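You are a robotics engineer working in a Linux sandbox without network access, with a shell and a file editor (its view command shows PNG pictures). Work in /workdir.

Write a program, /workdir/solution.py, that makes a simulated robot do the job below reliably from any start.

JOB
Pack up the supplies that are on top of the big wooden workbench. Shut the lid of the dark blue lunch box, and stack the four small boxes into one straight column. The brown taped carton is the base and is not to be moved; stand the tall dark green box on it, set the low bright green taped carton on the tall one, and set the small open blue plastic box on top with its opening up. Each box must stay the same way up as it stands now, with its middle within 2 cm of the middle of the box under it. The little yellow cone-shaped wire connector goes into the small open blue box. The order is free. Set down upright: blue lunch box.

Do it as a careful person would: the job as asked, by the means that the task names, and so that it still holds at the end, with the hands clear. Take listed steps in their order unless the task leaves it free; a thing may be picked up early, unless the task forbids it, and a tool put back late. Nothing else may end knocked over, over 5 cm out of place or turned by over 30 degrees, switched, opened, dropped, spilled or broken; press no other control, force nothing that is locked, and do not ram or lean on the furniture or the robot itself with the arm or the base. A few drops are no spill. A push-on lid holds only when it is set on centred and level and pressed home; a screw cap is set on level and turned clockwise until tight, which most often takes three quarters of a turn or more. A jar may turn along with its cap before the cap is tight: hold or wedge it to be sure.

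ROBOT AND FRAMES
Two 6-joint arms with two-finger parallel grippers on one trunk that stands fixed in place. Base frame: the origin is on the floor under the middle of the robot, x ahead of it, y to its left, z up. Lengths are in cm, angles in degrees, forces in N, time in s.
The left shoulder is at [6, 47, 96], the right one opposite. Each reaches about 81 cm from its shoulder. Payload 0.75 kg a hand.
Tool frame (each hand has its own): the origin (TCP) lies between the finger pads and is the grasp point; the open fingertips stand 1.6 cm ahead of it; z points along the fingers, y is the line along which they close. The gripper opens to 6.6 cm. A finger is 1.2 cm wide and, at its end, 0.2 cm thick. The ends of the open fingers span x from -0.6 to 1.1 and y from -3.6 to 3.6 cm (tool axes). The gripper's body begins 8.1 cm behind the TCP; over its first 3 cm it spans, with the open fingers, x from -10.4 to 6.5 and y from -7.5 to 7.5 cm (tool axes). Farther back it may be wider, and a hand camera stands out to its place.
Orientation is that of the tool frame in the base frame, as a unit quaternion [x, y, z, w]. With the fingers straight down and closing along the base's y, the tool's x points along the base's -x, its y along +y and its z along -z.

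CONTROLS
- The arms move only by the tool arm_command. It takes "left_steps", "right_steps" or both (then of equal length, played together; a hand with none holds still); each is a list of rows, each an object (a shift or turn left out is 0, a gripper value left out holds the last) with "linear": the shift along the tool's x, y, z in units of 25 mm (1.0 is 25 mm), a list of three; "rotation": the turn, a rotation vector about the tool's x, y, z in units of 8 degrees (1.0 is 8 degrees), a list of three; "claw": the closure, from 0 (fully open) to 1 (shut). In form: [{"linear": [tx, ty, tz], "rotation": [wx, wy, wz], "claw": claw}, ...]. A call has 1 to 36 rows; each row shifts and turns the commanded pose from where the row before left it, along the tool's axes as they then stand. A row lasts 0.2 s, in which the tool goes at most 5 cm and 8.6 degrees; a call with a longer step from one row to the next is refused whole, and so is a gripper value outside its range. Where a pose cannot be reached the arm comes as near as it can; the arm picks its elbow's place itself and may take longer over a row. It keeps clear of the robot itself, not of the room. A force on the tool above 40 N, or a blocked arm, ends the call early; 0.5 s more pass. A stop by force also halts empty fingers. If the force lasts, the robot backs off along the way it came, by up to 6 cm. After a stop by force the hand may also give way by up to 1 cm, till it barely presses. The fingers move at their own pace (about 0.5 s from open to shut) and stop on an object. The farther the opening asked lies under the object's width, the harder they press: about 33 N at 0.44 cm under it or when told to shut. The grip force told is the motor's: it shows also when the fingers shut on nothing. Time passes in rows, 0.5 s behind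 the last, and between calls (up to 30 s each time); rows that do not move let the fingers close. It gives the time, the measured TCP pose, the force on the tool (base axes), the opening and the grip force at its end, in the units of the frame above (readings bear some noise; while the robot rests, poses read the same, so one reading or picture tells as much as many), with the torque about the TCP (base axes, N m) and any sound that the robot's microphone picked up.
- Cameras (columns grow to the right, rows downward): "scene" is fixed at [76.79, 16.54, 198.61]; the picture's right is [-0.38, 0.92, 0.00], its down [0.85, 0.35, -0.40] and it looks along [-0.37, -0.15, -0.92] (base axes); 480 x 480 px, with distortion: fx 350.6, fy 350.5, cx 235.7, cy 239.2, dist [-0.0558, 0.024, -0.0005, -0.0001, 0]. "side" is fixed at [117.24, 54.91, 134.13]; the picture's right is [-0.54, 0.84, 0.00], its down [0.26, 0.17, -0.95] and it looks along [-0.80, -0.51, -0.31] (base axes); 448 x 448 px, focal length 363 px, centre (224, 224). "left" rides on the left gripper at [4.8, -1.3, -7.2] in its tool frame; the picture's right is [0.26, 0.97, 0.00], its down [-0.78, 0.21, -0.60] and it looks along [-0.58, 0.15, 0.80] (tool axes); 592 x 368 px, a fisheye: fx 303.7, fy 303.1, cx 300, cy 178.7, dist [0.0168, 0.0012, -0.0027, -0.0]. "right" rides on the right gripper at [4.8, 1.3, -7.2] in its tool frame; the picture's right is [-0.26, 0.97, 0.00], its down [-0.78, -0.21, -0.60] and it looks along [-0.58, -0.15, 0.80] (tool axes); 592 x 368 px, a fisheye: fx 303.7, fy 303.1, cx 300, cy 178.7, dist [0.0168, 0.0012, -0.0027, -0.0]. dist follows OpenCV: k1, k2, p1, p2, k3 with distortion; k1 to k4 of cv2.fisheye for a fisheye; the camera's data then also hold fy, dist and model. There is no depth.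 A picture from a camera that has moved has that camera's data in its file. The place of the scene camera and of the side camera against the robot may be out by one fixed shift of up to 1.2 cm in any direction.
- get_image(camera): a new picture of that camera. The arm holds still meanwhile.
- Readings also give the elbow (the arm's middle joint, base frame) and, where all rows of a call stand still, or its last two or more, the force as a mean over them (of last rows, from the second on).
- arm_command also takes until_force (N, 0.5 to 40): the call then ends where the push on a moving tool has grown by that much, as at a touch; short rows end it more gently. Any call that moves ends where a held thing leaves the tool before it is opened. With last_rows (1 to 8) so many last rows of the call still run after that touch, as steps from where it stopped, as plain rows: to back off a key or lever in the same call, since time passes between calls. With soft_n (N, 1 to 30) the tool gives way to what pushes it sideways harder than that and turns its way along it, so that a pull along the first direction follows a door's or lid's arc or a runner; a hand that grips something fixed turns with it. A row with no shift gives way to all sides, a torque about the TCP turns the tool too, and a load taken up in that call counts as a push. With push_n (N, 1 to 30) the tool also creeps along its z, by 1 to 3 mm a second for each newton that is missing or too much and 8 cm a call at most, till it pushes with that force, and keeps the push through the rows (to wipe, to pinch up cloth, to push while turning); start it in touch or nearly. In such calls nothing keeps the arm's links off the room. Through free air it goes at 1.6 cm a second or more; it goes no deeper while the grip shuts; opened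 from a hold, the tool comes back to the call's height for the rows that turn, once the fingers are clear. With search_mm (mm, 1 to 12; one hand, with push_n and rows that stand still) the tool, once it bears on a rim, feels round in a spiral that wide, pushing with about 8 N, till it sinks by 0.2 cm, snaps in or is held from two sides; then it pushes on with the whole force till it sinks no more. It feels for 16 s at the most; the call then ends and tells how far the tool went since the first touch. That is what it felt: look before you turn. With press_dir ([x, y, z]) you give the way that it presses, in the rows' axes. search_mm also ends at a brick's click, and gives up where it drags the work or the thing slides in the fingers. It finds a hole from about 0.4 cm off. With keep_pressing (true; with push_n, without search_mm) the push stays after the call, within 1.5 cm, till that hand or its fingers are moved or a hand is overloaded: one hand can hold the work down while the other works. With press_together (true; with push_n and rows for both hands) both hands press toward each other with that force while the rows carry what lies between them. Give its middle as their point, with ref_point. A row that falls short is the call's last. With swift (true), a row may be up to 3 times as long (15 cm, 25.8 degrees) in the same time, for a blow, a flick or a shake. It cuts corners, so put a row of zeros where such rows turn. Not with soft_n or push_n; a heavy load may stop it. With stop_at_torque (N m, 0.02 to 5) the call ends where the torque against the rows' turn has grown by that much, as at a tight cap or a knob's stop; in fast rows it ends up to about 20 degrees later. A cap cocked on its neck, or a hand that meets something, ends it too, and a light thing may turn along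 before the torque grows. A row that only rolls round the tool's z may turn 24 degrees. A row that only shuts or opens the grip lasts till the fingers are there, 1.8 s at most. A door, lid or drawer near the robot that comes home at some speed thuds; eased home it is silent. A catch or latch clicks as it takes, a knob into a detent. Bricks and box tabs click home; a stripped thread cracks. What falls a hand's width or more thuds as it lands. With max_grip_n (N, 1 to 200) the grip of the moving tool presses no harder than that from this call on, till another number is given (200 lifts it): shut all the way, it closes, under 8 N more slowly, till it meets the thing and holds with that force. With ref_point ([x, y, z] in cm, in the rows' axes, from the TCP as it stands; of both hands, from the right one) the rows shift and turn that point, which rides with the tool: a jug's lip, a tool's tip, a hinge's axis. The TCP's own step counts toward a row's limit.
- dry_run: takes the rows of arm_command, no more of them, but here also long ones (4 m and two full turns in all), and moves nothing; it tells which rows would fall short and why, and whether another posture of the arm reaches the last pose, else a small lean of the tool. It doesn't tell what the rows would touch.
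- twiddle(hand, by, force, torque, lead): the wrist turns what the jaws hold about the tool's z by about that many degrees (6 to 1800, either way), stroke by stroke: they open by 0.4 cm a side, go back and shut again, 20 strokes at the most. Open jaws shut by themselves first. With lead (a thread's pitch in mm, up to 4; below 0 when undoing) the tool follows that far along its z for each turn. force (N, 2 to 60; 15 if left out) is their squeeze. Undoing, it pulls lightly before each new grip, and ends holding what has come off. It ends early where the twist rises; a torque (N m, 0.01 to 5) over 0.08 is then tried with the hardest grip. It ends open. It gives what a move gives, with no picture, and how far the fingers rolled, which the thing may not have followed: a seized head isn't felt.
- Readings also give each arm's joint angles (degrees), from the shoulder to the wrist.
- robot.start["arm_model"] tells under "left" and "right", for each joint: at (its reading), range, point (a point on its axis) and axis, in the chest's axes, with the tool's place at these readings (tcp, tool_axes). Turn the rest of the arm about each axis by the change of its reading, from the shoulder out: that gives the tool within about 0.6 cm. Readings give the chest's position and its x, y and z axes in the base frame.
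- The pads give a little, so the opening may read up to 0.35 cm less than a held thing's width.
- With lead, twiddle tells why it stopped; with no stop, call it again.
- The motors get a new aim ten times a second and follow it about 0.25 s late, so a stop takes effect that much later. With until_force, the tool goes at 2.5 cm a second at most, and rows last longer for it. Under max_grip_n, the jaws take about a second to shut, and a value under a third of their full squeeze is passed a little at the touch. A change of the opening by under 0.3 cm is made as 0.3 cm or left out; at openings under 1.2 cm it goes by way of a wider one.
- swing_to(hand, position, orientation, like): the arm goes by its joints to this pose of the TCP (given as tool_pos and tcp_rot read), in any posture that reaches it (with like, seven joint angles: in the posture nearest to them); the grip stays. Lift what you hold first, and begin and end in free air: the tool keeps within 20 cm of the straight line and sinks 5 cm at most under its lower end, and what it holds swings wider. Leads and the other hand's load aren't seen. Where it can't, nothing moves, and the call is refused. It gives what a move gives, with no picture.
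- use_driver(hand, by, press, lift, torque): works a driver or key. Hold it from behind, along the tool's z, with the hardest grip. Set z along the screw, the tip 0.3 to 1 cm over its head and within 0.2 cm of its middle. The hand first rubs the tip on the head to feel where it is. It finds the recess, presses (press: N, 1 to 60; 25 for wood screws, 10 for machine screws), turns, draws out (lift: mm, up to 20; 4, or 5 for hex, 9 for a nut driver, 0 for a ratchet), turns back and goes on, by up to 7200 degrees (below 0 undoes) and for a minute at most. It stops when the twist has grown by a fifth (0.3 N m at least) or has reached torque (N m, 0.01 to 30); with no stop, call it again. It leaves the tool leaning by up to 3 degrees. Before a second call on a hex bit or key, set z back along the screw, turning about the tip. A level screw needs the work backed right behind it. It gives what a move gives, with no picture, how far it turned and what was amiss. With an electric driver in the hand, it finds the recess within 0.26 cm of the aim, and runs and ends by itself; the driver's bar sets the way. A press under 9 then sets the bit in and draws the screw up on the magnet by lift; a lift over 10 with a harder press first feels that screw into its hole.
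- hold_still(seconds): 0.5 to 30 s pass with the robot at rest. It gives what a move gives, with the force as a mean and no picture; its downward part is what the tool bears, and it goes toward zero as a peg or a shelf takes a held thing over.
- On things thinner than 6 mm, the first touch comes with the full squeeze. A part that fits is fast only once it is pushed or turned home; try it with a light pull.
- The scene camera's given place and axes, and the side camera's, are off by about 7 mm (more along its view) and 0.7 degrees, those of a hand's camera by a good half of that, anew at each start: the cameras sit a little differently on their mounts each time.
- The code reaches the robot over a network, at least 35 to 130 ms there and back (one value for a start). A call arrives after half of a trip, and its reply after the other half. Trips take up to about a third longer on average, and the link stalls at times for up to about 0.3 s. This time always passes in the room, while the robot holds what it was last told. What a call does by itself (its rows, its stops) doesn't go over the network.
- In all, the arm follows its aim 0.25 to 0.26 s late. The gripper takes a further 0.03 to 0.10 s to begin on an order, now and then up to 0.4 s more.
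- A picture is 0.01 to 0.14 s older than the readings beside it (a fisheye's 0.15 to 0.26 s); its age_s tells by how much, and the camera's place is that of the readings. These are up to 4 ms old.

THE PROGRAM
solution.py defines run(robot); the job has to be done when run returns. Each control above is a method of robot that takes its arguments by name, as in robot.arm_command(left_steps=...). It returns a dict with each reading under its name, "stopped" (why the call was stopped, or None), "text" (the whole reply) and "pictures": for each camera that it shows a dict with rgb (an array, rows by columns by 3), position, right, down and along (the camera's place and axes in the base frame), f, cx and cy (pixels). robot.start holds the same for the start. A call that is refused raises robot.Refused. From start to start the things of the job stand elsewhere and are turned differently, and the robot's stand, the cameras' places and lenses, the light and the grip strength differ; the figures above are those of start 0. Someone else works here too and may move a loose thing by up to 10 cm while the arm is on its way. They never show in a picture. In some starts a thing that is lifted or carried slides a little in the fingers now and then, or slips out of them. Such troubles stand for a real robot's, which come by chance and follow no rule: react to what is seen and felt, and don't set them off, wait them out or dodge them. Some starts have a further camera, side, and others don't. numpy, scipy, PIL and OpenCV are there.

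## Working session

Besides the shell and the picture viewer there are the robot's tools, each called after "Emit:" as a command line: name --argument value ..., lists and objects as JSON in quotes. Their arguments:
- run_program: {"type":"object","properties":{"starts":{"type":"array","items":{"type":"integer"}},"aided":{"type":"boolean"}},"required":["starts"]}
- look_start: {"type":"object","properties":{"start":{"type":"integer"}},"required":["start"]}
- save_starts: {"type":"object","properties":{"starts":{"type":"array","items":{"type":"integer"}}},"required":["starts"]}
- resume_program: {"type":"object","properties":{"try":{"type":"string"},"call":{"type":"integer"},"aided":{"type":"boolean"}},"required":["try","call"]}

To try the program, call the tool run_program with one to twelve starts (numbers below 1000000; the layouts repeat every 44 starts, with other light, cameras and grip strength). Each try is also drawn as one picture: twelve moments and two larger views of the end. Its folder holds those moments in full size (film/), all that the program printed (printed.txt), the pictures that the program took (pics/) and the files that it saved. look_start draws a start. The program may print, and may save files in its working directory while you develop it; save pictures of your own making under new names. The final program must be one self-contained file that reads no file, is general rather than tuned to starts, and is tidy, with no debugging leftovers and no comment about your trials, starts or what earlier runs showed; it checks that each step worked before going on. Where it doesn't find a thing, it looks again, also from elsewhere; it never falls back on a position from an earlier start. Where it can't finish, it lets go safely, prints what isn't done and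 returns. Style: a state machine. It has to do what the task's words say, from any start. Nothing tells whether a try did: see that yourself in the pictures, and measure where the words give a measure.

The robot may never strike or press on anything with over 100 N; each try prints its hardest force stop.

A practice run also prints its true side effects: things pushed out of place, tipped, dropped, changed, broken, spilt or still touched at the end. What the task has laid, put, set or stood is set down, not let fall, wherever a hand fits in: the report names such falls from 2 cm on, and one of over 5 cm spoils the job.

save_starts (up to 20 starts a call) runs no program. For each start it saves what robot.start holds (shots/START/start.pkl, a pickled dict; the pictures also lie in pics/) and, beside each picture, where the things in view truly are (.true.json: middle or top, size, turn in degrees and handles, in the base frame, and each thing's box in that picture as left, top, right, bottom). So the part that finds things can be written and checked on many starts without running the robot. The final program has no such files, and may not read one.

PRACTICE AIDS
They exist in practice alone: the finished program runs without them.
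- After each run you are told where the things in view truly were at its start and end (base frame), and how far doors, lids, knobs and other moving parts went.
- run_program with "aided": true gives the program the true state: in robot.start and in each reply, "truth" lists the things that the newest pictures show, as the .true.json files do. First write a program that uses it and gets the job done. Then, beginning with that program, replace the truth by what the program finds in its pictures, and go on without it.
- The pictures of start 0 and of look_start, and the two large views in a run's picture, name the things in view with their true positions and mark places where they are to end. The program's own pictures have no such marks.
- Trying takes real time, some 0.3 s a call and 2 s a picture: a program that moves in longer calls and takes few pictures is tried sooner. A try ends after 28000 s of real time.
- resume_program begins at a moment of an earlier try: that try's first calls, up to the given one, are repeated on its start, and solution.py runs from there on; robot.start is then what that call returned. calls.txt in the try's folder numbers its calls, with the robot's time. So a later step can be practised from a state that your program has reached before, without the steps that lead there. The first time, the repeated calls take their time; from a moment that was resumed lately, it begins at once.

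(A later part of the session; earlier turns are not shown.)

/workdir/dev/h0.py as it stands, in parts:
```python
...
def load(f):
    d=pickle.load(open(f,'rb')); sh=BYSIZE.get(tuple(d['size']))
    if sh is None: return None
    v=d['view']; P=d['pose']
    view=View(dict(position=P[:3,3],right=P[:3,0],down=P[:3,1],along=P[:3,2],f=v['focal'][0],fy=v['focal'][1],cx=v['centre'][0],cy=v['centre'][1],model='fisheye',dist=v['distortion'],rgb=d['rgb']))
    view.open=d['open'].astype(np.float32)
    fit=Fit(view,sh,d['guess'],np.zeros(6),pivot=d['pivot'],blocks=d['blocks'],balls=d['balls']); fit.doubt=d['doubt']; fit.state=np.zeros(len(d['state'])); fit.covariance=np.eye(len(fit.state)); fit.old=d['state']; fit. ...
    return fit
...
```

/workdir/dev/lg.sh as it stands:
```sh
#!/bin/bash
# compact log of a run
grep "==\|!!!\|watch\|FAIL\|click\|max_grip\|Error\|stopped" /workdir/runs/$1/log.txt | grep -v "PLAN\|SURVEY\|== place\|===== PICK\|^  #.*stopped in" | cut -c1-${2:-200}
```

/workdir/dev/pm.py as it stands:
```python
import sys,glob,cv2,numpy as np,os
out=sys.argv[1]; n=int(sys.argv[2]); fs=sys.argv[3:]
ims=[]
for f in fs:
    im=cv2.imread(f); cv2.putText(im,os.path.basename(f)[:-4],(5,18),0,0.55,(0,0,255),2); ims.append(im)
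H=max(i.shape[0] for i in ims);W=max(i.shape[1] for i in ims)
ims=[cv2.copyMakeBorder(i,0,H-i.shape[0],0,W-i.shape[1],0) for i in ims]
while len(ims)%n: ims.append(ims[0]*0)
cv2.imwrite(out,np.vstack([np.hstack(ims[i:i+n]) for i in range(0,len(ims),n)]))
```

Emit:
run_program --starts '[33,34,35,37,39,40,41,42,43,26]' --aided true

```text
start 33: the program ran to its end; ended at 662 s after 379 calls; force stops 0; side effects: none; picture: runs/035_start33/film.png
truly, at the start (base frame, cm): lunch box lid middle [42.8, -39.0, 101.0], turned to 105.0 degrees (shut 0.0, open 105.0); screw box middle [63.3, -19.9, 97.5], turned 0.0 degrees; box of cabinet screws middle [58.8, -3.0, 93.0], turned 111.0 degrees; box of brads middle [60.4, 18.7, 92.0], turned 0.0 degrees; wall box middle [55.7, 34.1, 93.5], turned 0.0 degrees; wire connector middle [61.9, 13.3, 91.2], turned -118.0 degrees; lunch box middle [54.0, -39.0, 92.1], turned 90.0 degrees
truly, at the end (base frame, cm): lunch box lid middle [54.4, -39.0, 96.7], turned to -0.0 degrees (shut 0.0, open 105.0); screw box middle [58.8, -3.0, 103.5], turned 59.0 degrees; box of cabinet screws middle [58.8, -3.0, 93.0], turned 111.0 degrees; box of brads middle [58.8, -3.4, 113.0], turned 41.0 degrees; wall box middle [59.1, -3.6, 118.5], turned 42.0 degrees; wire connector middle [59.7, -1.4, 116.6], turned -172.0 degrees; lunch box middle [54.1, -39.0, 92.2], turned 90.0 degrees
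truly, parts that move: lunch box lid turns from 0 (shut) to 105 (open) degrees: 105 at the start, -0 to 105 on the way, -0 at the end; hanging cleat first screw slides from 0 (shut) to 18 (open) mm: 0 at the start, 0 to 0 on the way, 0 at the end; hanging cleat second screw slides from 0 (shut) to 18 (open) mm: 0 at the start, 0 to 0 on the way, 0 at the end
The job is done.

start 34: the program ran to its end; ended at 603 s after 359 calls; force stops 1, the hardest at 40 N; side effects: none; picture: runs/035_start34/film.png
truly, at the start (base frame, cm): lunch box lid middle [42.8, -29.0, 101.0], turned to 105.0 degrees (shut 0.0, open 105.0); screw box middle [54.5, -8.8, 97.5], turned 0.0 degrees; box of cabinet screws middle [66.2, 5.6, 93.0], turned -126.0 degrees; box of brads middle [57.6, 21.3, 92.0], turned 0.0 degrees; wall box middle [59.4, 38.0, 93.5], turned 0.0 degrees; wire connector middle [49.8, 18.5, 91.2], turned 117.0 degrees; lunch box middle [54.0, -29.0, 92.1], turned 90.0 degrees
truly, at the end (base frame, cm): lunch box lid middle [54.2, -29.0, 96.7], turned to -0.0 degrees (shut 0.0, open 105.0); screw box middle [66.1, 5.4, 103.5], turned 159.0 degrees; box of cabinet screws middle [66.3, 5.6, 93.0], turned -126.0 degrees; box of brads middle [65.7, 5.7, 113.0], turned -36.0 degrees; wall box middle [65.4, 5.6, 118.5], turned -35.0 degrees; wire connector middle [66.5, 4.9, 116.6], turned -148.0 degrees; lunch box middle [53.9, -29.0, 92.2], turned 90.0 degrees
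truly, parts that move: lunch box lid turns from 0 (shut) to 105 (open) degrees: 105 at the start, -0 to 105 on the way, -0 at the end; hanging cleat first screw slides from 0 (shut) to 18 (open) mm: 0 at the start, 0 to 0 on the way, 0 at the end; hanging cleat second screw slides from 0 (shut) to 18 (open) mm: 0 at the start, 0 to 0 on the way, 0 at the end; nailing block first nail slides from 0 (shut) to 25 (open) mm: 0 at the start, 0 to 0 on the way, 0 at the end
The job is done.

start 35: the program ran to its end; ended at 564 s after 310 calls; force stops 0; side effects: none; picture: runs/035_start35/film.png
truly, at the start (base frame, cm): lunch box lid middle [42.8, -49.0, 101.0], turned to 105.0 degrees (shut 0.0, open 105.0); screw box middle [67.1, -20.3, 97.5], turned 0.0 degrees; box of cabinet screws middle [61.5, -6.0, 93.0], turned 87.0 degrees; box of brads middle [48.4, 3.1, 92.0], turned 0.0 degrees; wall box middle [66.0, 30.2, 93.5], turned 0.0 degrees; wire connector middle [57.3, 5.0, 91.2], turned 21.0 degrees
truly, at the end (base frame, cm): lunch box lid middle [54.3, -49.0, 96.7], turned to -0.0 degrees (shut 0.0, open 105.0); screw box middle [61.7, -6.3, 103.5], turned 50.0 degrees; box of cabinet screws middle [61.5, -6.0, 93.0], turned 87.0 degrees; box of brads middle [61.4, -6.3, 113.0], turned 36.0 degrees; wall box middle [61.2, -6.4, 118.5], turned -143.0 degrees; wire connector middle [59.4, -8.6, 116.0], turned 138.0 degrees; lunch box middle [54.1, -49.0, 92.2], turned 90.0 degrees
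truly, parts that move: lunch box lid turns from 0 (shut) to 105 (open) degrees: 105 at the start, -0 to 105 on the way, -0 at the end; heat gun switch turns from 0 (shut) to 50 (open) degrees: -0 at the start, -0 to -0 on the way, -0 at the end; hanging cleat first screw slides from 0 (shut) to 18 (open) mm: 0 at the start, 0 to 0 on the way, 0 at the end
The job is done.

start 37: the program ran to its end; ended at 1421 s after 982 calls; force stops 5, the hardest at 40 N; side effects: none; picture: runs/035_start37/film.png
truly, at the start (base frame, cm): lunch box lid middle [47.8, -44.0, 101.0], turned to 105.0 degrees (shut 0.0, open 105.0); screw box middle [66.4, -20.2, 97.5], turned 0.0 degrees; box of cabinet screws middle [66.5, -7.4, 93.0], turned 35.0 degrees; box of brads middle [56.5, 7.9, 92.0], turned 0.0 degrees; wall box middle [68.5, 37.2, 93.5], turned 0.0 degrees; wire connector middle [61.5, 23.5, 91.2], turned 77.0 degrees
truly, at the end (base frame, cm): lunch box lid middle [59.0, -44.0, 96.7], turned to -0.0 degrees (shut 0.0, open 105.0); screw box middle [66.2, -7.5, 103.5], turned 43.0 degrees; box of cabinet screws middle [66.5, -7.4, 93.0], turned 35.0 degrees; box of brads middle [66.2, -7.4, 113.0], turned 42.0 degrees; wall box middle [66.4, -7.7, 118.5], turned 34.0 degrees; wire connector middle [67.1, -5.7, 116.6], turned -55.0 degrees; lunch box middle [58.7, -44.0, 92.2], turned 90.0 degrees
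truly, parts that move: lunch box lid turns from 0 (shut) to 105 (open) degrees: 105 at the start, -0 to 105 on the way, -0 at the end; hanging cleat second screw slides from 0 (shut) to 18 (open) mm: 0 at the start, 0 to 0 on the way, 0 at the end; heat gun switch turns from 0 (shut) to 50 (open) degrees: -0 at the start, -0 to -0 on the way, -0 at the end; hanging cleat first screw slides from 0 (shut) to 18 (open) mm: 0 at the start, 0 to 0 on the way, 0 at the end
STACK: the tall dark green box does not show where it should be
STACK: the right hand meets nothing under it
STACK: the right hand meets nothing under it
STACK: the bright green carton slipped out of the fingers
The job is done.

start 39: the program ran to its end; ended at 691 s after 318 calls; force stops 0; side effects: none; picture: runs/035_start39/film.png
truly, at the start (base frame, cm): lunch box lid middle [42.8, -49.0, 101.0], turned to 105.0 degrees (shut 0.0, open 105.0); screw box middle [66.3, -23.1, 97.5], turned 0.0 degrees; box of cabinet screws middle [54.9, -7.4, 93.0], turned 17.0 degrees; box of brads middle [66.1, 8.6, 92.0], turned 0.0 degrees; wall box middle [49.5, 29.8, 93.5], turned 0.0 degrees; wire connector middle [46.1, 1.5, 91.2], turned 93.0 degrees
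truly, at the end (base frame, cm): lunch box lid middle [54.1, -49.1, 96.7], turned to -0.0 degrees (shut 0.0, open 105.0); screw box middle [54.8, -7.5, 103.5], turned 16.0 degrees; box of cabinet screws middle [54.9, -7.4, 93.0], turned 17.0 degrees; box of brads middle [54.7, -7.7, 113.0], turned 17.0 degrees; wall box middle [54.5, -7.9, 118.5], turned 24.0 degrees; wire connector middle [55.1, -7.0, 116.6], turned 36.0 degrees; lunch box middle [53.8, -49.1, 92.2], turned 90.0 degrees
truly, parts that move: lunch box lid turns from 0 (shut) to 105 (open) degrees: 105 at the start, -0 to 105 on the way, -0 at the end; hanging cleat first screw slides from 0 (shut) to 18 (open) mm: 0 at the start, 0 to 0 on the way, 0 at the end; hanging cleat second screw slides from 0 (shut) to 18 (open) mm: 0 at the start, 0 to 0 on the way, 0 at the end; voltage pen power button slides from 0 (shut) to 3 (open) mm: -0 at the start, -0 to -0 on the way, -0 at the end; heat gun switch turns from 0 (shut) to 50 (open) degrees: -0 at the start, -0 to -0 on the way, -0 at the end
PICK: the wire connector does not show in front of the fingers
The job is done.

start 40: the program ran to its end; ended at 707 s after 406 calls; force stops 0; side effects: none; picture: runs/035_start40/film.png
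truly, at the start (base frame, cm): lunch box lid middle [47.8, -44.0, 101.0], turned to 105.0 degrees (shut 0.0, open 105.0); screw box middle [69.0, -25.1, 97.5], turned 0.0 degrees; box of cabinet screws middle [67.0, -14.7, 93.0], turned 28.0 degrees; box of brads middle [62.6, 11.2, 92.0], turned 0.0 degrees; wall box middle [55.8, 27.6, 93.5], turned 0.0 degrees; wire connector middle [51.3, 17.8, 91.2], turned -58.0 degrees
truly, at the end (base frame, cm): lunch box lid middle [59.4, -44.0, 96.7], turned to -0.0 degrees (shut 0.0, open 105.0); screw box middle [67.0, -15.0, 103.5], turned 30.0 degrees; box of cabinet screws middle [67.0, -14.7, 93.0], turned 28.0 degrees; box of brads middle [67.2, -15.3, 113.0], turned 29.0 degrees; wall box middle [67.0, -15.5, 118.5], turned 29.0 degrees; wire connector middle [67.9, -14.2, 116.6], turned -106.0 degrees; lunch box middle [59.1, -44.0, 92.2], turned 90.0 degrees
truly, parts that move: lunch box lid turns from 0 (shut) to 105 (open) degrees: 105 at the start, -0 to 105 on the way, -0 at the end; hanging cleat second screw slides from 0 (shut) to 18 (open) mm: 0 at the start, 0 to 0 on the way, 0 at the end; hanging cleat first screw slides from 0 (shut) to 18 (open) mm: 0 at the start, 0 to 0 on the way, 0 at the end; voltage pen power button slides from 0 (shut) to 3 (open) mm: -0 at the start, -0 to -0 on the way, -0 at the end
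PICK: the bright green carton does not show in front of the fingers
The job is done.

start 41: the program ran to its end; ended at 1260 s after 727 calls; force stops 8, the hardest at 40 N; side effects: none; picture: runs/035_start41/film.png
truly, at the start (base frame, cm): lunch box lid middle [47.8, -34.0, 101.0], turned to 105.0 degrees (shut 0.0, open 105.0); screw box middle [69.0, -10.6, 97.5], turned 0.0 degrees; box of cabinet screws middle [56.7, 15.6, 93.0], turned 82.0 degrees; box of brads middle [67.6, 17.8, 92.0], turned 0.0 degrees; wall box middle [57.5, 32.5, 93.5], turned 0.0 degrees; wire connector middle [70.5, 31.0, 91.2], turned -103.0 degrees; lunch box middle [59.0, -34.0, 92.1], turned 90.0 degrees
truly, at the end (base frame, cm): lunch box lid middle [59.0, -34.0, 96.7], turned to -0.0 degrees (shut 0.0, open 105.0); screw box middle [56.5, 15.6, 103.5], turned -83.0 degrees; box of cabinet screws middle [56.7, 15.6, 93.0], turned 82.0 degrees; box of brads middle [56.5, 15.7, 113.0], turned -75.0 degrees; wall box middle [56.6, 16.1, 118.5], turned -58.0 degrees; wire connector middle [57.9, 15.5, 116.6], turned 67.0 degrees
truly, parts that move: lunch box lid turns from 0 (shut) to 105 (open) degrees: 105 at the start, -0 to 105 on the way, -0 at the end; hanging cleat second screw slides from 0 (shut) to 18 (open) mm: 0 at the start, 0 to 0 on the way, 0 at the end; hanging cleat first screw slides from 0 (shut) to 18 (open) mm: 0 at the start, 0 to 0 on the way, 0 at the end; heat gun switch turns from 0 (shut) to 50 (open) degrees: -0 at the start, -0 to -0 on the way, -0 at the end; voltage pen power button slides from 0 (shut) to 3 (open) mm: -0 at the start, -0 to -0 on the way, -0 at the end
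STACK: the tall dark green box slipped out of the fingers
PICK: the bright green carton does not show in front of the fingers
PULL: the bright green carton did not follow the finger
PULL: the bright green carton did not follow the finger
The job is done.

start 42: the program ran to its end; ended at 552 s after 316 calls; force stops 0; side effects: none; picture: runs/035_start42/film.png
truly, at the start (base frame, cm): lunch box lid middle [42.8, -29.0, 101.0], turned to 105.0 degrees (shut 0.0, open 105.0); screw box middle [57.3, -4.4, 97.5], turned 0.0 degrees; box of cabinet screws middle [65.4, 13.6, 93.0], turned -145.0 degrees; box of brads middle [49.6, 17.5, 92.0], turned 0.0 degrees; wall box middle [52.2, 35.1, 93.5], turned 0.0 degrees; wire connector middle [67.3, 31.8, 91.2], turned -6.0 degrees; lunch box middle [54.0, -29.0, 92.1], turned 90.0 degrees
truly, at the end (base frame, cm): lunch box lid middle [54.4, -28.9, 96.7], turned to -0.0 degrees (shut 0.0, open 105.0); screw box middle [65.3, 13.8, 103.5], turned 170.0 degrees; box of cabinet screws middle [65.4, 13.6, 93.0], turned -145.0 degrees; box of brads middle [65.4, 14.1, 113.0], turned -25.0 degrees; wall box middle [65.3, 14.3, 118.5], turned -25.0 degrees; wire connector middle [66.1, 12.6, 116.0], turned 6.0 degrees; lunch box middle [54.2, -28.9, 92.2], turned 90.0 degrees
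truly, parts that move: lunch box lid turns from 0 (shut) to 105 (open) degrees: 105 at the start, -0 to 105 on the way, -0 at the end; hanging cleat first screw slides from 0 (shut) to 18 (open) mm: 0 at the start, 0 to 0 on the way, 0 at the end; hanging cleat second screw slides from 0 (shut) to 18 (open) mm: 0 at the start, 0 to 0 on the way, 0 at the end; heat gun switch turns from 0 (shut) to 50 (open) degrees: -0 at the start, -0 to -0 on the way, -0 at the end; nailing block first nail slides from 0 (shut) to 25 (open) mm: 0 at the start, 0 to 0 on the way, 0 at the end
The job is done.

start 43: the program ran to its end; ended at 603 s after 349 calls; force stops 0; side effects: none; picture: runs/035_start43/film.png
truly, at the start (base frame, cm): lunch box lid middle [42.8, -34.0, 101.0], turned to 105.0 degrees (shut 0.0, open 105.0); screw box middle [62.7, -4.7, 97.5], turned 0.0 degrees; box of cabinet screws middle [49.9, -4.9, 93.0], turned -5.0 degrees; box of brads middle [58.8, 14.3, 92.0], turned 0.0 degrees; wall box middle [57.4, 34.0, 93.5], turned 0.0 degrees; wire connector middle [57.2, 41.1, 91.2], turned -15.0 degrees; lunch box middle [54.0, -34.0, 92.1], turned 90.0 degrees
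truly, at the end (base frame, cm): lunch box lid middle [54.4, -34.0, 96.7], turned to -0.0 degrees (shut 0.0, open 105.0); screw box middle [49.8, -4.7, 103.5], turned -5.0 degrees; box of cabinet screws middle [49.9, -4.9, 93.0], turned -5.0 degrees; box of brads middle [50.0, -4.2, 113.0], turned -50.0 degrees; wall box middle [50.1, -4.0, 118.5], turned -50.0 degrees; wire connector middle [50.7, -4.7, 116.6], turned 116.0 degrees; lunch box middle [54.1, -34.0, 92.2], turned 90.0 degrees
truly, parts that move: lunch box lid turns from 0 (shut) to 105 (open) degrees: 105 at the start, -0 to 105 on the way, -0 at the end; hanging cleat first screw slides from 0 (shut) to 18 (open) mm: 0 at the start, 0 to 0 on the way, 0 at the end; hanging cleat second screw slides from 0 (shut) to 18 (open) mm: 0 at the start, 0 to 0 on the way, 0 at the end
PICK: the bright green carton does not show in front of the fingers
PICK: the bright green carton slipped out of the fingers
The job is done.

start 26: the program ran to its end; ended at 495 s after 298 calls; force stops 4, the hardest at 40 N; side effects: none; picture: runs/035_start26/film.png
truly, at the start (base frame, cm): lunch box lid middle [42.8, -39.0, 101.0], turned to 105.0 degrees (shut 0.0, open 105.0); screw box middle [64.8, -12.8, 97.5], turned 0.0 degrees; box of cabinet screws middle [61.8, -0.6, 93.0], turned 125.0 degrees; box of brads middle [59.8, 11.7, 92.0], turned 0.0 degrees; wall box middle [57.1, 28.0, 93.5], turned 0.0 degrees; wire connector middle [54.0, 18.5, 91.2], turned -13.0 degrees
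truly, at the end (base frame, cm): lunch box lid middle [54.3, -39.0, 96.7], turned to -0.0 degrees (shut 0.0, open 105.0); screw box middle [61.6, -0.5, 103.5], turned 28.0 degrees; box of cabinet screws middle [61.8, -0.6, 93.0], turned 125.0 degrees; box of brads middle [61.6, -0.2, 113.0], turned -39.0 degrees; wall box middle [61.8, 0.1, 118.5], turned -39.0 degrees; wire connector middle [62.0, -0.8, 116.6], turned -117.0 degrees; lunch box middle [54.1, -39.0, 92.2], turned 90.0 degrees
truly, parts that move: lunch box lid turns from 0 (shut) to 105 (open) degrees: 105 at the start, -0 to 105 on the way, -0 at the end; hanging cleat first screw slides from 0 (shut) to 18 (open) mm: 0 at the start, 0 to 0 on the way, 0 at the end; hanging cleat second screw slides from 0 (shut) to 18 (open) mm: 0 at the start, 0 to 0 on the way, 0 at the end
The job is done.
```

```bash
cd /workdir/dev; ./lg.sh 035_start37 210 | cut -c1-210 | head -90
```

```text
===== ALIGN cpu 6
===== LID cpu 7
  #17 t37 r 2 [ 30.98 -51.31 121.84] q [-10 -25  85   0 100   0] F [ 3  1 -2] w 0.0 9.0 {'max_grip_n': 10}  
    == touched at -0.1 above goal (3.5,)
  #28 t63 r swing_to [ 63.06 -43.95  99.07] q [ 4 28 67 -5 61  8] F [ 9 -1 17] w 0.0 8.8   ['heard: click']
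== left wire connector pitch 40 [-0.43  0.25  0.71] gate 5.0 None None
  #41 t98 l 2 [61.1  23.05 92.11] q [ 37  41  68 -55  62  92] F [-8  4  3] w 1.33 9.3 {'max_grip_n': 10}  
===== STOW cpu 19
    == holds True count 31 ray [ 16.08  -2.19 -15.09] truth [70.1, 38.3, 91.6] yaw -90.0 tilt 0 truth [68.5, 37.2, 93.5] yaw 0.0 tilt 0
== right tall dark green box pitch 12 [-2.23  0.    3.5 ] gate 5.7 (array([ 63.26,  -9.14, 103.5 ]), 44) brown carton
  #148 t219 r 2 [ 64.7  -19.64 101.83] q [  35   31   85 -110   36  123] F [-12  -7   3] w 5.86 24.9 {'max_grip_n': 25}  
===== STACK cpu 26
    watch off [-4.14 -2.08  1.16] lean 2.3 d27 el6 ERR prior [-0.35  0.46  3.02] seen [ 0.16  0.06 -0.04] fused [ 0.16  0.06 -0.04] tilt 2
!!!! the tall dark green box does not show where it should be
===== RECOVER cpu 37
  #169 t268 r swing_to [ 66.19  -9.69 112.1 ] q [  27   34   57 -125  -20  123] F [-5 -1  0] w 5.86 24.7  stopped (right hand): the force on the tool passed its limit at 40 N (the readings are from after the st
!!!! the right arm stopped: stopped (right hand): the force on the tool passed its limit at 40 N (the readings are from after the stop); the commanded pose is now the measured one
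    == touched at -0.5 above goal (7,)
===== ALIGN cpu 40
== right tall dark green box pitch 12 [-1.12  0.    3.5 ] gate 6.8 (array([ 63.27,  -9.14, 103.5 ]), 43) brown carton
  #210 t350 r 2 [ 65.25 -19.63 101.74] q [  34   32   84 -110   35  122] F [-14  -7   2] w 5.86 25.0 {'max_grip_n': 25}  
===== STACK cpu 44
    watch off [-4.38 -2.19  4.83] lean 0.5 d26 el-2 ERR prior [ 0.35  0.73 -0.45] seen [ 0.16  0.04 -0.07] fused [ 0.29  0.04 -0.07] tilt 0
    watch off [0.16 0.14 1.2 ] lean 1.0 d28 el5 ERR prior [ 0.16 -0.06  0.23] seen [ 0.04  0.13 -0.1 ] fused [ 0.1   0.13 -0.1 ] tilt 0
    == touched at -0.2 above goal ()
    watch off [-0.44 -0.01 -0.36] lean 0.7 d28 el9 ERR prior [ 0.12  0.22 -0.23] seen [-0.65 -0.02 -0.29] fused [-0.16 -0.02 -0.36] tilt 0
    watch off [-0.5   0.15 -0.18] lean 0.1 d28 el8 ERR prior [-0.16 -0.02  0.  ] seen [-0.54  0.07 -0.14] fused [-0.31  0.07 -0.18] tilt 0
== left bright green carton pitch 32 [-1.2  0.   0.9] gate 7.3 (array([53.68,  0.  , 92.  ]), 0) None
  #261 t458 l 2 [55.17  7.54 93.23] q [ 51  38  76 -68  44  91] F [-13  14   1] w 4.91 19.4 {'max_grip_n': 20}  
===== SET_ASIDE cpu 67
    == touched at -3.5 above goal (7,)
== right bright green carton pitch 28 [-3.6  0.   0.9] gate 4.9 (array([ 62.76,  -8.99, 113.  ]), 34) tall dark green box
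  #318 t538 r 2 [53.97  2.3  93.3 ] q [ 59  56  44 -65  58  87] F [ -7 -12   3] w 4.91 19.4 {'max_grip_n': 20}  
===== STACK cpu 77
  #343 t565 r swing_to [ 56.17  -1.62 117.45] q [ 46  38  30 -15  54  17] F [-16 -18 -13] w 4.91 19.6  stopped (right hand): the force on the tool passed its limit at 40 N (the readings are from after the stop)
!!!! the right arm stopped: stopped (right hand): the force on the tool passed its limit at 40 N (the readings are from after the stop); the commanded pose is now the measured one
  #347 t568 r swing_to [ 56.1   -1.79 116.97] q [ 46  37  32 -15  54  18] F [-19 -20 -16] w 4.91 19.2  stopped (right hand): the force on the tool passed its limit at 40 N (the readings are from after the stop)
!!!! the right arm stopped: stopped (right hand): the force on the tool passed its limit at 40 N (the readings are from after the stop); the commanded pose is now the measured one
  #362 t581 r swing_to [ 56.88  -3.55 117.54] q [ 44  34  37 -13  51  15] F [ -9 -10  -7] w 4.91 19.3  stopped (right hand): the force on the tool passed its limit at 40 N (the readings are from after the stop)
!!!! the right arm stopped: stopped (right hand): the force on the tool passed its limit at 40 N (the readings are from after the stop); the commanded pose is now the measured one
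    sight left tall dark green box FAIL err [ 0.37  0.08  0.2  -0.2   0.51 -1.08 -3.38 -2.02 -0.02] rel [-3.21 19.44  8.54] truth [66.2, -7.5, 103.5] yaw 43.0 tilt 0
    watch off [-3.16 -2.43  3.25] lean 0.4 d32 el4 ERR prior [-0.1  -0.05  0.03] seen [ 0.36  0.01 -0.27] fused [ 0.05  0.01 -0.25] tilt 1
    watch off [-0.21 -0.3   0.74] lean 3.9 d33 el8 ERR prior [ 0.12  0.14 -0.17] seen [ 0.54 -0.09 -1.2 ] fused [ 0.2  -0.09 -1.16] tilt 4
    watch off [ 0.16 -0.29  1.39] lean 1.2 d33 el7 ERR prior [ 0.23 -0.   -1.17] seen [ 0.74 -0.06 -1.45] fused [ 0.39 -0.06 -1.41] tilt 1
    == touched at -1.4 above goal ()
    watch off [-0.11 -0.13 -1.77] lean 1.1 d33 el13 ERR prior [ 0.41  0.04 -1.35] seen [ 0.62 -0.07 -1.81] fused [ 0.43 -0.07 -1.77] tilt 0
    watch off [ 0.12 -0.13  1.37] lean 0.5 d33 el7 ERR prior [ 0.49 -0.06 -1.7 ] seen [ 0.84 -0.07 -1.96] fused [ 0.6  -0.07 -1.93] tilt 1
!!!! the right hand meets nothing under it
===== RECOVER cpu 103
    == touched at -3.3 above goal (7,)
===== ALIGN cpu 106
== right bright green carton pitch 28 [-3.6  0.   0.3] gate 4.9 (array([ 62.77,  -9.  , 113.  ]), 34) tall dark green box
  #532 t802 r 2 [54.01  2.66 92.63] q [ 58  57  45 -65  56  87] F [-4 -6  4] w 4.91 19.5 {'max_grip_n': 20}  
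===== STACK cpu 114
  #554 t827 r swing_to [ 56.1   -0.9  116.93] q [ 46  36  34 -16  50  17] F [ -9 -11  -8] w 4.91 18.9  stopped (right hand): the force on the tool passed its limit at 40 N (the readings are from after the stop)
!!!! the right arm stopped: stopped (right hand): the force on the tool passed its limit at 40 N (the readings are from after the stop); the commanded pose is now the measured one
    sight left tall dark green box FAIL err [-0.06 -0.18 -0.03 -0.73  0.69 -1.37 -3.41 -1.61  0.14] rel [-3.19 19.49  8.67] truth [66.2, -7.5, 103.5] yaw 43.0 tilt 0
    watch off [-3.19 -2.41  4.53] lean 2.1 d32 el1 ERR prior [-0.13  0.07 -0.67] seen [ 0.23  0.   -0.18] fused [ 0.01  0.   -0.17] tilt 3
    watch off [0.1  0.15 0.41] lean 4.5 d33 el9 ERR prior [ 0.03 -0.22  0.43] seen [ 0.24 -0.04 -0.62] fused [ 0.03 -0.04 -0.59] tilt 5
    watch off [ 0.12 -0.21  1.13] lean 1.1 d33 el7 ERR prior [-0.02 -0.   -0.55] seen [ 0.32 -0.07 -0.8 ] fused [ 0.08 -0.07 -0.77] tilt 1
    == touched at -1.0 above goal ()
    watch off [ 0.08 -0.1  -1.44] lean 1.4 d33 el12 ERR prior [ 0.2  -0.03 -0.87] seen [ 0.33 -0.1  -1.37] fused [ 0.19 -0.1  -1.34] tilt 0
    watch off [ 0.09 -0.12  1.36] lean 1.1 d33 el7 ERR prior [ 0.12 -0.14 -1.23] seen [ 0.42 -0.11 -1.46] fused [ 0.21 -0.11 -1.44] tilt 1
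!!!! the right hand meets nothing under it
===== RECOVER cpu 130
    == touched at -2.6 above goal (7,)
===== ALIGN cpu 133
== right bright green carton pitch 28 [-3.6  0.   0.9] gate 4.9 (array([ 62.76,  -9.01, 113.  ]), 34) tall dark green box
  #711 t1026 r 2 [53.98  2.79 93.22] q [ 58  56  45 -65  55  86] F [-12 -17   2] w 4.91 19.1 {'max_grip_n': 20}  
===== STACK cpu 141
!!!! the bright green carton slipped out of the fingers
===== RECOVER cpu 142
===== ALIGN cpu 143
== right bright green carton pitch 28 [-3.6  0.   0.9] gate 4.9 (array([ 62.76,  -9.01, 113.  ]), 42) tall dark green box
  #756 t1101 r 2 [55.07 -3.65 93.19] q [  44   35   86 -116    9  121] F [-7 -4  6] w 4.91 19.3 {'max_grip_n': 20}  
===== STACK cpu 146
    sight left tall dark green box FAIL err [-0.08 -0.16 -0.02 -0.95  0.77 -0.8  -3.29 -1.35  0.15] rel [-7.35 19.18  5.94] truth [66.2, -7.5, 103.5] yaw 43.0 tilt 0
    watch off [-3.64 -2.35  4.65] lean 0.3 d29 el-17 ERR prior [-0.26  0.18 -0.85] seen [ 0.3  -0.04  0.09] fused [-0.2  -0.05 -0.05] tilt 1
    watch off [0.1  0.06 1.18] lean 0.2 d29 el-10 ERR prior [-0.23 -0.28  0.35] seen [ 0.19 -0.1   0.03] fused [-0.03 -0.1  -0.02] tilt 0
    == touched at -0.2 above goal ()
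    watch off [-0.05  0.04 -0.17] lean 0.6 d28 el-8 ERR prior [-0.03 -0.15 -0.14] seen [ 0.09 -0.08 -0.16] fused [ 0.01 -0.08 -0.17] tilt 0
    watch off [-0.04  0.05 -0.07] lean 0.2 d28 el-8 ERR prior [ 0.01 -0.08  0.  ] seen [-0.02 -0.06 -0.08] fused [ 0.01 -0.06 -0.07] tilt 0
== left open blue box pitch 24 [-1.28  0.    0.7 ] gate 7.6 (array([53.68,  6.  , 93.5 ]), 15) None
  #845 t1216 l 2 [67.23 36.98 94.17] q [ 13  29  97  46 -16 -41] F [-14   3   3] w 5.64 13.6 {'max_grip_n': 15}  
===== SET_ASIDE cpu 158
    == touched at -0.2 above goal (7,)
== right open blue box pitch 12 [-3.85  0.    2.  ] gate 4.6 (array([ 62.72,  -8.95, 118.5 ]), 34) bright green carton
  #887 t1287 r 2 [53.75  7.35 95.97] q [ 60  56  51 -93  43 105] F [-5 -8  4] w 5.64 13.2 {'max_grip_n': 15}  
===== STACK cpu 160
    watch off [-3.38 -2.29  4.35] lean 2.1 d28 el-6 ERR prior [-0.28  0.11 -0.18] seen [-0.23  0.01  0.06] fused [-0.28  0.01  0.05] tilt 2
```

```bash
cd /workdir/dev; ./lg.sh 035_start41 170 | grep -v "watch\|^!!!! the .* arm stopped" | cut -c1-170 | head -70
```

```text
===== ALIGN cpu 6
===== LID cpu 7
  #20 t42 r 2 [ 30.78 -51.23 121.91] q [-10 -25  85   0 100   0] F [ 4 -2  4] w 0.0 10.8 {'max_grip_n': 10}  
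    == touched at -0.6 above goal (3.5,)
  #37 t75 r swing_to [ 63.51 -32.9   99.57] q [14 31 61  0 62  0] F [ 7  2 21] w 0.0 10.9   ['heard: click']
== right tall dark green box pitch 12 [-1.12  0.    3.5 ] gate 6.8 (array([56.89,  0.  , 97.5 ]), 0) None
  #72 t130 r 2 [ 67.69 -11.21 100.27] q [ 40  46  58 -85  36  97] F [-16 -13   1] w 5.87 21.2 {'max_grip_n': 25}  
===== SET_ASIDE cpu 17
    == touched at -0.8 above goal (7,)
== left open blue box pitch 28 [-0.   0.   0.7] gate 9.2 (array([56.89, 39.  , 93.5 ]), 15) None
  #108 t215 l 2 [57.65 31.28 94.51] q [  24   17  114 -117   24  126] F [-12   5   4] w 5.64 12.2 {'max_grip_n': 15}  
===== SET_ASIDE cpu 38
    == touched at -3.5 above goal (7,)
== left wire connector pitch 50 [-0.25  0.25  0.78] gate 5.0 None None
  #142 t279 l 2 [70.33 30.27 92.31] q [ 22  47  53 -32  50  47] F [-13   5   2] w 1.3 7.9 {'max_grip_n': 10}  
===== STOW cpu 41
    == holds True count 36 ray [  8.82  -0.35 -20.25] truth [57.8, 39.5, 91.6] yaw 140.0 tilt 0 truth [56.9, 38.5, 93.5] yaw 15.0 tilt 0
===== PULL cpu 58
== left bright green carton pitch 60 [-3.1   0.31  2.05] gate 5.3 (array([67.88, 24.68, 92.  ]), -1) None
== left bright green carton pitch 50 [ 2.4 -0.   0.9] gate 5.6 (array([66.89, 27.  , 92.  ]), -30) None
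  #272 t474 l 2 [70.63 20.89 92.71] q [ 21  51  44   3  46 -10] F [2 0 5] w 4.9 22.1 {'max_grip_n': 20}  
===== SET_ASIDE cpu 90
  #275 t479 l swing_to [70.3  21.32 94.59] q [ 21  49  43   4  49 -12] F [-2  1  0] w 4.9 21.4  stopped (left hand): the force on the tool passed its limit at 40 N (the r
  #278 t483 l swing_to [70.19 21.74 95.97] q [ 20  49  41   4  51 -12] F [-31  12 -10] w 4.9 22.1  stopped (left hand): the force on the tool passed its limit at 40 N (th
  #281 t486 l swing_to [70.07 22.09 95.5 ] q [ 20  48  43   5  51 -13] F [15 -4  5] w 4.9 22.0  stopped (left hand): the force on the tool passed its limit at 40 N (the r
  #284 t489 l swing_to [69.87 22.43 95.24] q [ 20  47  45   5  50 -13] F [-7  2 -1] w 4.9 21.5  stopped (left hand): the force on the tool passed its limit at 40 N (the r
  #287 t492 l swing_to [69.77 22.8  95.06] q [ 20  47  46   6  49 -14] F [12 -4  4] w 4.9 22.1  stopped (left hand): the force on the tool passed its limit at 40 N (the r
  #290 t495 l swing_to [69.5  23.27 94.87] q [ 19  46  48   6  49 -15] F [-33  12  -7] w 4.9 21.7  stopped (left hand): the force on the tool passed its limit at 40 N (th
  #293 t498 l swing_to [69.33 23.67 94.81] q [ 19  45  49   7  49 -16] F [-10   3  -2] w 4.9 22.0  stopped (left hand): the force on the tool passed its limit at 40 N (th
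    == touched at -3.6 above goal (7,)
== left tall dark green box pitch 12 [-1.12  0.    3.5 ] gate 6.8 (array([ 56.92,  16.02, 103.5 ]), -76) brown carton
  #335 t568 l 2 [ 55.35  -1.59 101.78] q [ 58  50  50 -84  55  92] F [-12  18   1] w 5.87 21.5 {'max_grip_n': 25}  
===== STACK cpu 97
!!!! the tall dark green box slipped out of the fingers
===== RECOVER cpu 97
===== ALIGN cpu 99
== left tall dark green box pitch 16 [-1.12  0.    3.5 ] gate 6.9 (array([ 56.92,  16.02, 103.5 ]), -83) brown carton
  #375 t640 l 2 [ 54.23   1.17 101.73] q [ 58  43  61 -82  55  94] F [-10  14   0] w 5.86 21.8 {'max_grip_n': 25}  
===== STACK cpu 102
  #378 t648 l swing_to [ 54.39   1.13 112.38] q [ 57  40  45 -68  58  71] F [-7 10 -5] w 5.86 22.2  stopped (left hand): the force on the tool passed its limit at 40 N (t
    == touched at 0.2 above goal ()
== left bright green carton pitch 50 [-0.   0.   0.9] gate 5.6 (array([ 56.99,  16.14, 113.  ]), -31) tall dark green box
    sight left bright green carton FAIL err [ 0.54 -0.23 -0.18 -2.76  0.75 -1.71  0.28  0.98  0.17] rel [-4.3   0.18  6.42] truth [70.5, 19.6, 92.0] yaw -28.0 tilt 0
!!!! the bright green carton does not show in front of the fingers
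===== RECOVER cpu 112
===== ALIGN cpu 113
== left open blue box pitch 24 [-1.28  0.    0.7 ] gate 7.6 (array([61.84, 45.  , 93.5 ]), 0) None
  #477 t826 l 2 [56.08 36.83 94.73] q [  24   16  119 -114   38  132] F [-12   4   2] w 5.63 14.9 {'max_grip_n': 15}  
===== SET_ASIDE cpu 123
    == touched at -3.3 above goal (7,)
===== PULL cpu 131
== left bright green carton pitch 40 [-3.33  0.56  1.18] gate 6.5 (array([68.86, 26.2 , 92.  ]), -29) None
!!!! the bright green carton did not follow the finger
===== RECOVER cpu 136
===== ALIGN cpu 137
===== PULL cpu 145
== left bright green carton pitch 45 [-3.83  0.43  1.74] gate 6.0 (array([70.07, 27.17, 92.  ]), -38) None
!!!! the bright green carton did not follow the finger
===== RECOVER cpu 148
===== ALIGN cpu 149
== left bright green carton pitch 28 [-1.2  0.   0.9] gate 7.6 (array([ 56.99,  16.13, 113.  ]), -74) tall dark green box
  #615 t1068 l 2 [69.94 21.08 92.44] q [ 14  46  64  66  33 -86] F [-18   5   2] w 4.9 21.6 {'max_grip_n': 20}  
===== STACK cpu 155
    == touched at -0.2 above goal ()
== left open blue box pitch 24 [-0.   0.   0.7] gate 9.0 (array([ 57.03,  16.09, 118.5 ]), -59) bright green carton
  #670 t1161 l 2 [61.58 43.05 93.95] q [  5  19 114  12 -19 -14] F [-13   0   2] w 5.64 12.9 {'max_grip_n': 15}  
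===== STACK cpu 160
    == touched at -0.1 above goal ()
===== CHECK cpu 164
    == pile tall dark green box [-0.05  0.07  0.  ] truth [56.5, 15.6, 103.5] yaw -83.0 tilt 0
```

```bash
cd /workdir/runs/035_start37; grep -n "pic left\|watch\|sight\|!!!!\|    fit" log.txt | sed -n '/#1[56][0-9] pic/,/does not show where/p' | cut -c1-200 | head -20; echo; awk '/#362 /,/meets nothing/' log.txt | grep -v "follow miss" | cut -c1-170 | grep -v " r swing_to\| r 2 " | head -70
```

```text
263:  #157 pic left
264:    fit [11.  7.  6.] #157 f0.62 s1.00 o0.59 x1.1 pose [63.27 -9.15 93.  ] yaw-144.3 lean0.0 cam [ 0.08  0.15 -0.11  0.17 -0.23  0.34]
265:    sight left brown carton OK err [ 0.55 -0.01  0.33 -0.14  0.19 -2.05 -3.58 -2.22  0.19] rel [  4.76 -19.52  12.93] truth [66.5, -7.4, 93.0] yaw 35.0 tilt 0
266:  #158 pic left
267:    fit [ 8.5  6.  15. ] #158 f1.00 s0.78 o0.95 x4.0 pose [ 59.12 -11.23 104.66] yaw45.6 lean2.3 cam [0. 0. 0. 0. 0. 0.]
268:    watch off [-4.14 -2.08  1.16] lean 2.3 d27 el6 ERR prior [-0.35  0.46  3.02] seen [ 0.16  0.06 -0.04] fused [ 0.16  0.06 -0.04] tilt 2
271:  #160 pic left
272:    fit [11.  7.  6.] #160 f0.72 s1.00 o0.84 x0.7 pose [63.27 -9.14 93.  ] yaw-144.3 lean0.0 cam [ 0.03 -0.09  0.04 -0.22 -0.33 -0.03]
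273:    sight left brown carton OK err [ 0.51  0.01  0.31 -0.1  -0.2  -2.03 -3.62 -2.22  0.13] rel [  4.83 -19.41  12.97] truth [66.5, -7.4, 93.0] yaw 35.0 tilt 0
278:  #164 pic left
279:    fit [ 8.5  6.  15. ] #164 f0.42 s0.90 o0.99 x0.7 pose [ 63.14  -8.97 105.33] yaw45.8 lean0.4 cam [0. 0. 0. 0. 0. 0.]
280:    fit [ 8.5  6.  15. ] #164 f0.42 s0.90 o0.99 x0.6 pose [ 63.14  -8.97 105.33] yaw45.8 lean0.4 cam [0. 0. 0. 0. 0. 0.]
281:!!!! the tall dark green box does not show where it should be

!!!! the right arm stopped: stopped (right hand): the force on the tool passed its limit at 40 N (the readings are from after the stop); the commanded pose is now the mea
  #373 t593 r 10 [ 51.65  -3.52 113.85] q [ 48  21  65 -24  37  28] F [-14 -16 -10] w 4.91 18.9   
  #383 t602 l 2 [ 30.51  51.65 121.93] q [-10 -26  86  -1 100   1] F [1 1 1] w 6.6 0.0   
  #384 t606 l 19 [ 52.25  14.1  114.8 ] q [34 16 62  3 60 -5] F [-16  11  -9] w 6.6 0.0   
  #385 t607 l swing_to [ 51.98  11.98 114.57] q [36 18 61  3 58 -6] F [-7  6 -2] w 6.6 0.0   
  #386 t608 l swing_to [ 50.68   5.2  112.37] q [42 23 58  4 54 -6] F [-16  13  -7] w 6.6 0.1   
  #387 t609 l 2 [ 50.73   5.12 112.43] q [42 23 58  4 53 -7] F [-9  8 -4] w 6.6 0.0   
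  #388 pic left
    fit [ 8.5  6.  15. ] #388 f0.47 s1.00 o0.83 x0.5 pose [ 62.77  -9.   103.5 ] yaw41.4 lean0.0 cam [ 0.08  0.08  0.16 -0.43 -0.08  0.36]
    sight left tall dark green box FAIL err [ 0.37  0.08  0.2  -0.2   0.51 -1.08 -3.38 -2.02 -0.02] rel [-3.21 19.44  8.54] truth [66.2, -7.5, 103.5] yaw 43.0 tilt 0
  #389 t614 l 8 [ 47.51   8.17 116.94] q [42 18 54  3 66 -6] F [ 1 -2 -8] w 6.6 0.0   
  #390 pic left
    fit [ 8.5  6.  15. ] #390 f0.58 s1.00 o0.90 x0.8 pose [ 62.77  -9.   103.5 ] yaw41.7 lean0.0 cam [-0.02  0.16  0.02 -0.63 -0.3   0.07]
    sight left tall dark green box OK err [ 0.53  0.    0.1  -0.5   0.04 -1.05 -3.52 -1.84 -0.26] rel [-3.45 24.   13.1 ] truth [66.2, -7.5, 103.5] yaw 43.0 tilt 0
  #391 pic left
    fit [9. 5. 4.] #391 f0.97 s0.73 o0.73 x0.8 pose [ 59.82 -11.65 116.23] yaw32.5 lean0.5 cam [0. 0. 0. 0. 0. 0.]
    fit [9. 5. 4.] #391 f0.98 s0.73 o0.73 x0.7 pose [ 59.83 -11.66 116.22] yaw32.4 lean0.4 cam [0. 0. 0. 0. 0. 0.]
    watch off [-3.16 -2.43  3.25] lean 0.4 d32 el4 ERR prior [-0.1  -0.05  0.03] seen [ 0.36  0.01 -0.27] fused [ 0.05  0.01 -0.25] tilt 1
  #399 t629 r 9 [ 63.08  -9.16 114.99] q [34 36 37 -2 48  3] F [18 10  0] w 4.91 19.6   
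  #403 pic left
    fit [9. 5. 4.] #403 f0.73 s0.74 o0.78 x1.9 pose [ 62.83  -9.51 113.7 ] yaw33.4 lean4.2 cam [0. 0. 0. 0. 0. 0.]
    fit [9. 5. 4.] #403 f0.73 s0.75 o0.78 x0.9 pose [ 62.85  -9.54 113.66] yaw33.4 lean4.5 cam [0. 0. 0. 0. 0. 0.]
    watch off [-0.21 -0.3   0.74] lean 3.9 d33 el8 ERR prior [ 0.12  0.14 -0.17] seen [ 0.54 -0.09 -1.2 ] fused [ 0.2  -0.09 -1.16] tilt 4
  #408 pic left
    fit [9. 5. 4.] #408 f0.73 s0.74 o0.73 x1.0 pose [ 63.21  -9.52 114.35] yaw33.2 lean2.0 cam [0. 0. 0. 0. 0. 0.]
    fit [9. 5. 4.] #408 f0.73 s0.74 o0.74 x0.8 pose [ 63.21  -9.52 114.34] yaw33.2 lean2.1 cam [0. 0. 0. 0. 0. 0.]
    watch off [ 0.16 -0.29  1.39] lean 1.2 d33 el7 ERR prior [ 0.23 -0.   -1.17] seen [ 0.74 -0.06 -1.45] fused [ 0.39 -0.06 -1.41] tilt 1
  #416 t651 r 11 [ 63.02  -8.69 113.29] q [34 32 52 -2 32  3] F [0 0 3] w 4.91 19.3   
  #420 t657 r 11 [ 62.83  -8.69 113.22] q [34 31 53 -2 31  2] F [-6 -3  4] w 4.91 19.2   
    == touched at -1.4 above goal ()
  #421 pic left
    fit [9. 5. 4.] #421 f0.63 s0.42 o0.57 x1.3 pose [ 62.81  -9.25 111.19] yaw34.2 lean3.1 cam [0. 0. 0. 0. 0. 0.]
    fit [9. 5. 4.] #421 f0.63 s0.42 o0.66 x1.0 pose [ 62.81  -9.26 111.18] yaw34.1 lean2.8 cam [0. 0. 0. 0. 0. 0.]
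    watch off [-0.11 -0.13 -1.77] lean 1.1 d33 el13 ERR prior [ 0.41  0.04 -1.35] seen [ 0.62 -0.07 -1.81] fused [ 0.43 -0.07 -1.77] tilt 0
  #431 pic left
    fit [9. 5. 4.] #431 f0.68 s0.79 o0.78 x0.6 pose [ 63.08  -9.29 114.34] yaw33.7 lean0.5 cam [0. 0. 0. 0. 0. 0.]
    fit [9. 5. 4.] #431 f0.67 s0.79 o0.88 x0.2 pose [ 62.81  -9.05 114.44] yaw33.5 lean0.3 cam [0. 0. 0. 0. 0. 0.]
    watch off [ 0.12 -0.13  1.37] lean 0.5 d33 el7 ERR prior [ 0.49 -0.06 -1.7 ] seen [ 0.84 -0.07 -1.96] fused [ 0.6  -0.07 -1.93] tilt 1
  #439 t679 r 12 [ 62.84  -8.35 113.46] q [35 32 52 -3 31  3] F [ 1 -1  2] w 4.91 19.2   
  #443 t684 r 9 [ 62.81  -8.4  113.28] q [35 31 54 -3 29  3] F [ 7  3 -1] w 4.91 18.9   
!!!! the right hand meets nothing under it
```

```bash
cd /workdir/dev; R=../runs/035_start37; python3 pm.py a.png 2 $R/fit164.jpg $R/fit388.jpg $R/fit391.jpg $R/fit403.jpg $R/fit421.jpg $R/fit431.jpg
```

```text
(no output)
```

View /workdir/dev/a.png

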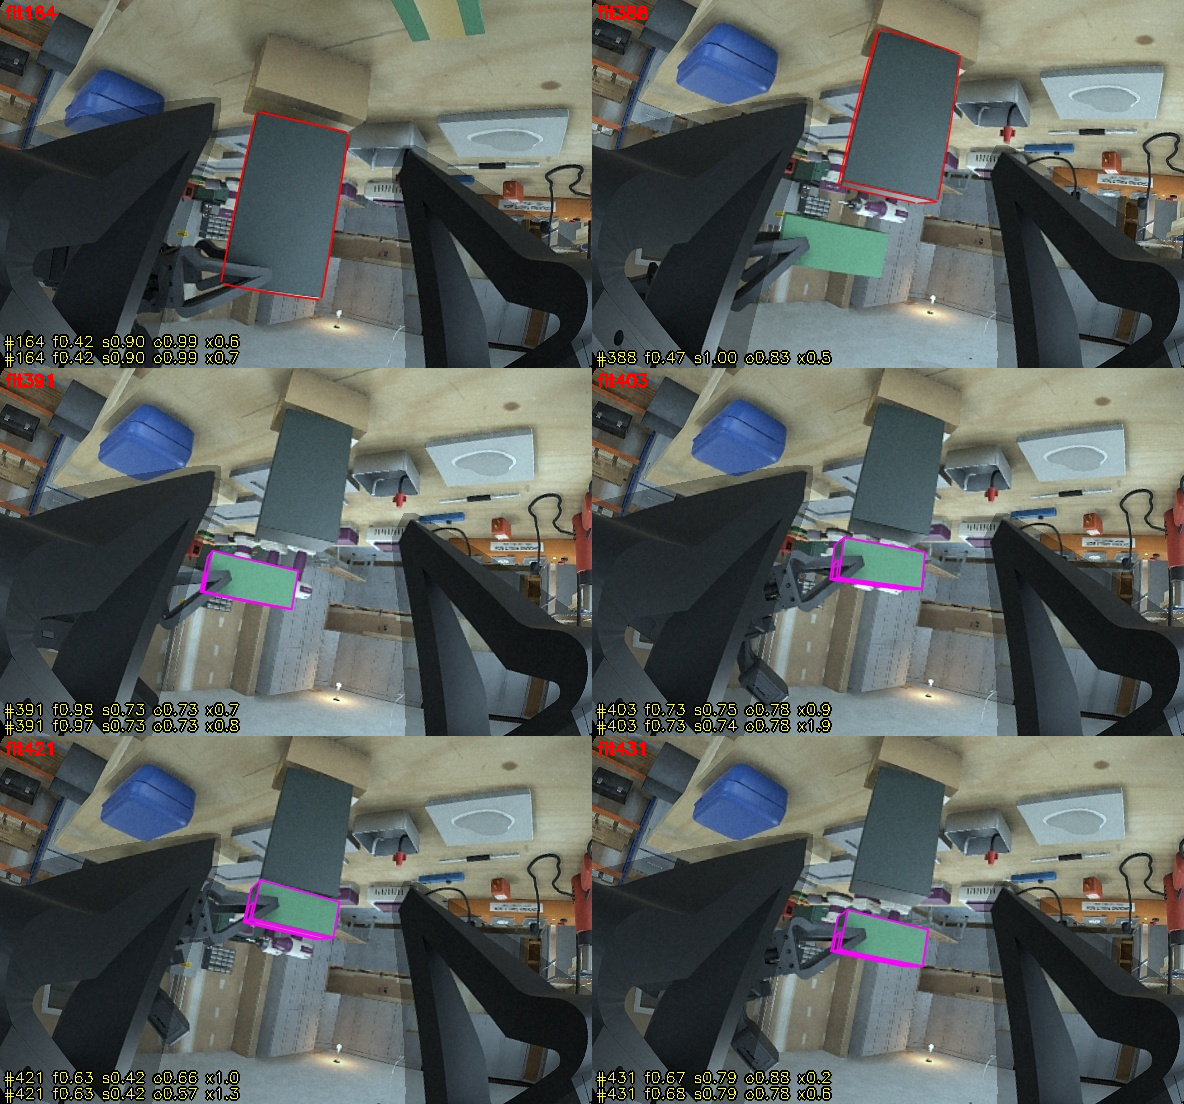

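```bash
cd /workdir/runs/035_start37; python3 - <<'E'
import json,glob
for f in sorted(glob.glob('pics/*_left.json')):
    n=int(f[5:8]) if f[8]=='_' else int(f[5:9]); j=json.load(open(f))
    if 380<n<620: print(f,j['position'],j['along'])
E
grep -n "pic left" log.txt | sed -n 1,60p | tr '\n' ' ' | cut -c1-900; sed -n 385,392p calls.txt
```

```text
pics/431_left.json [43.9, 10.49, 113.99] [0.7775, -0.615, -0.1314]
pics/434_left.json [40.77, 13.4, 119.21] [0.7698, -0.602, -0.2124]
pics/435_left.json [40.79, 13.44, 119.39] [0.7705, -0.6022, -0.2091]
pics/447_left.json [40.69, 13.6, 119.9] [0.7726, -0.6027, -0.1996]
pics/452_left.json [40.63, 13.66, 120.02] [0.7732, -0.6029, -0.1966]
pics/466_left.json [40.56, 13.74, 120.26] [0.774, -0.6035, -0.1919]
pics/476_left.json [40.52, 13.79, 120.37] [0.7744, -0.6035, -0.19]
pics/539_left.json [38.65, 39.62, 118.34] [0.9255, -0.0343, -0.3772]
24:  #11 pic left 79:  #34 pic left 85:  #37 pic left 90:  #39 pic left 138:  #81 pic left 149:  #89 pic left 163:  #98 pic left 195:  #124 pic left 198:  #125 pic left 263:  #157 pic left 266:  #158 pic left 271:  #160 pic left 278:  #164 pic left 326:  #189 pic left 385:  #222 pic left 388:  #223 pic left 397:  #229 pic left 405:  #232 pic left 413:  #237 pic left 439:  #248 pic left 445:  #251 pic left 454:  #255 pic left 463:  #259 pic left 637:  #388 pic left 642:  #390 pic left 645:  #391 pic left 663:  #403 pic left 672:  #408 pic left 694:  #421 pic left 709:  #431 pic left 802:  #492 pic left 918:  #581 pic left 923:  #583 pic left 926:  #584 pic left 938:  #593 pic left 947:  #598 pic left 965:  #608 pic left 980:  #618 pic left 1066:  #673 pic left 1159:  #730 pic left 1245:  #790 pic left 1250:  #792 pic left 1253:  #793 pic left 1269:  #805 pic left 1282:  #813 pic left 1296
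385 606.7 s swing_to
386 607.6 s swing_to
387 608.6 s arm_command
388 608.6 s get_image
389 613.6 s arm_command
390 613.6 s get_image
391 616.6 s get_image
392 621.8 s swing_to
```

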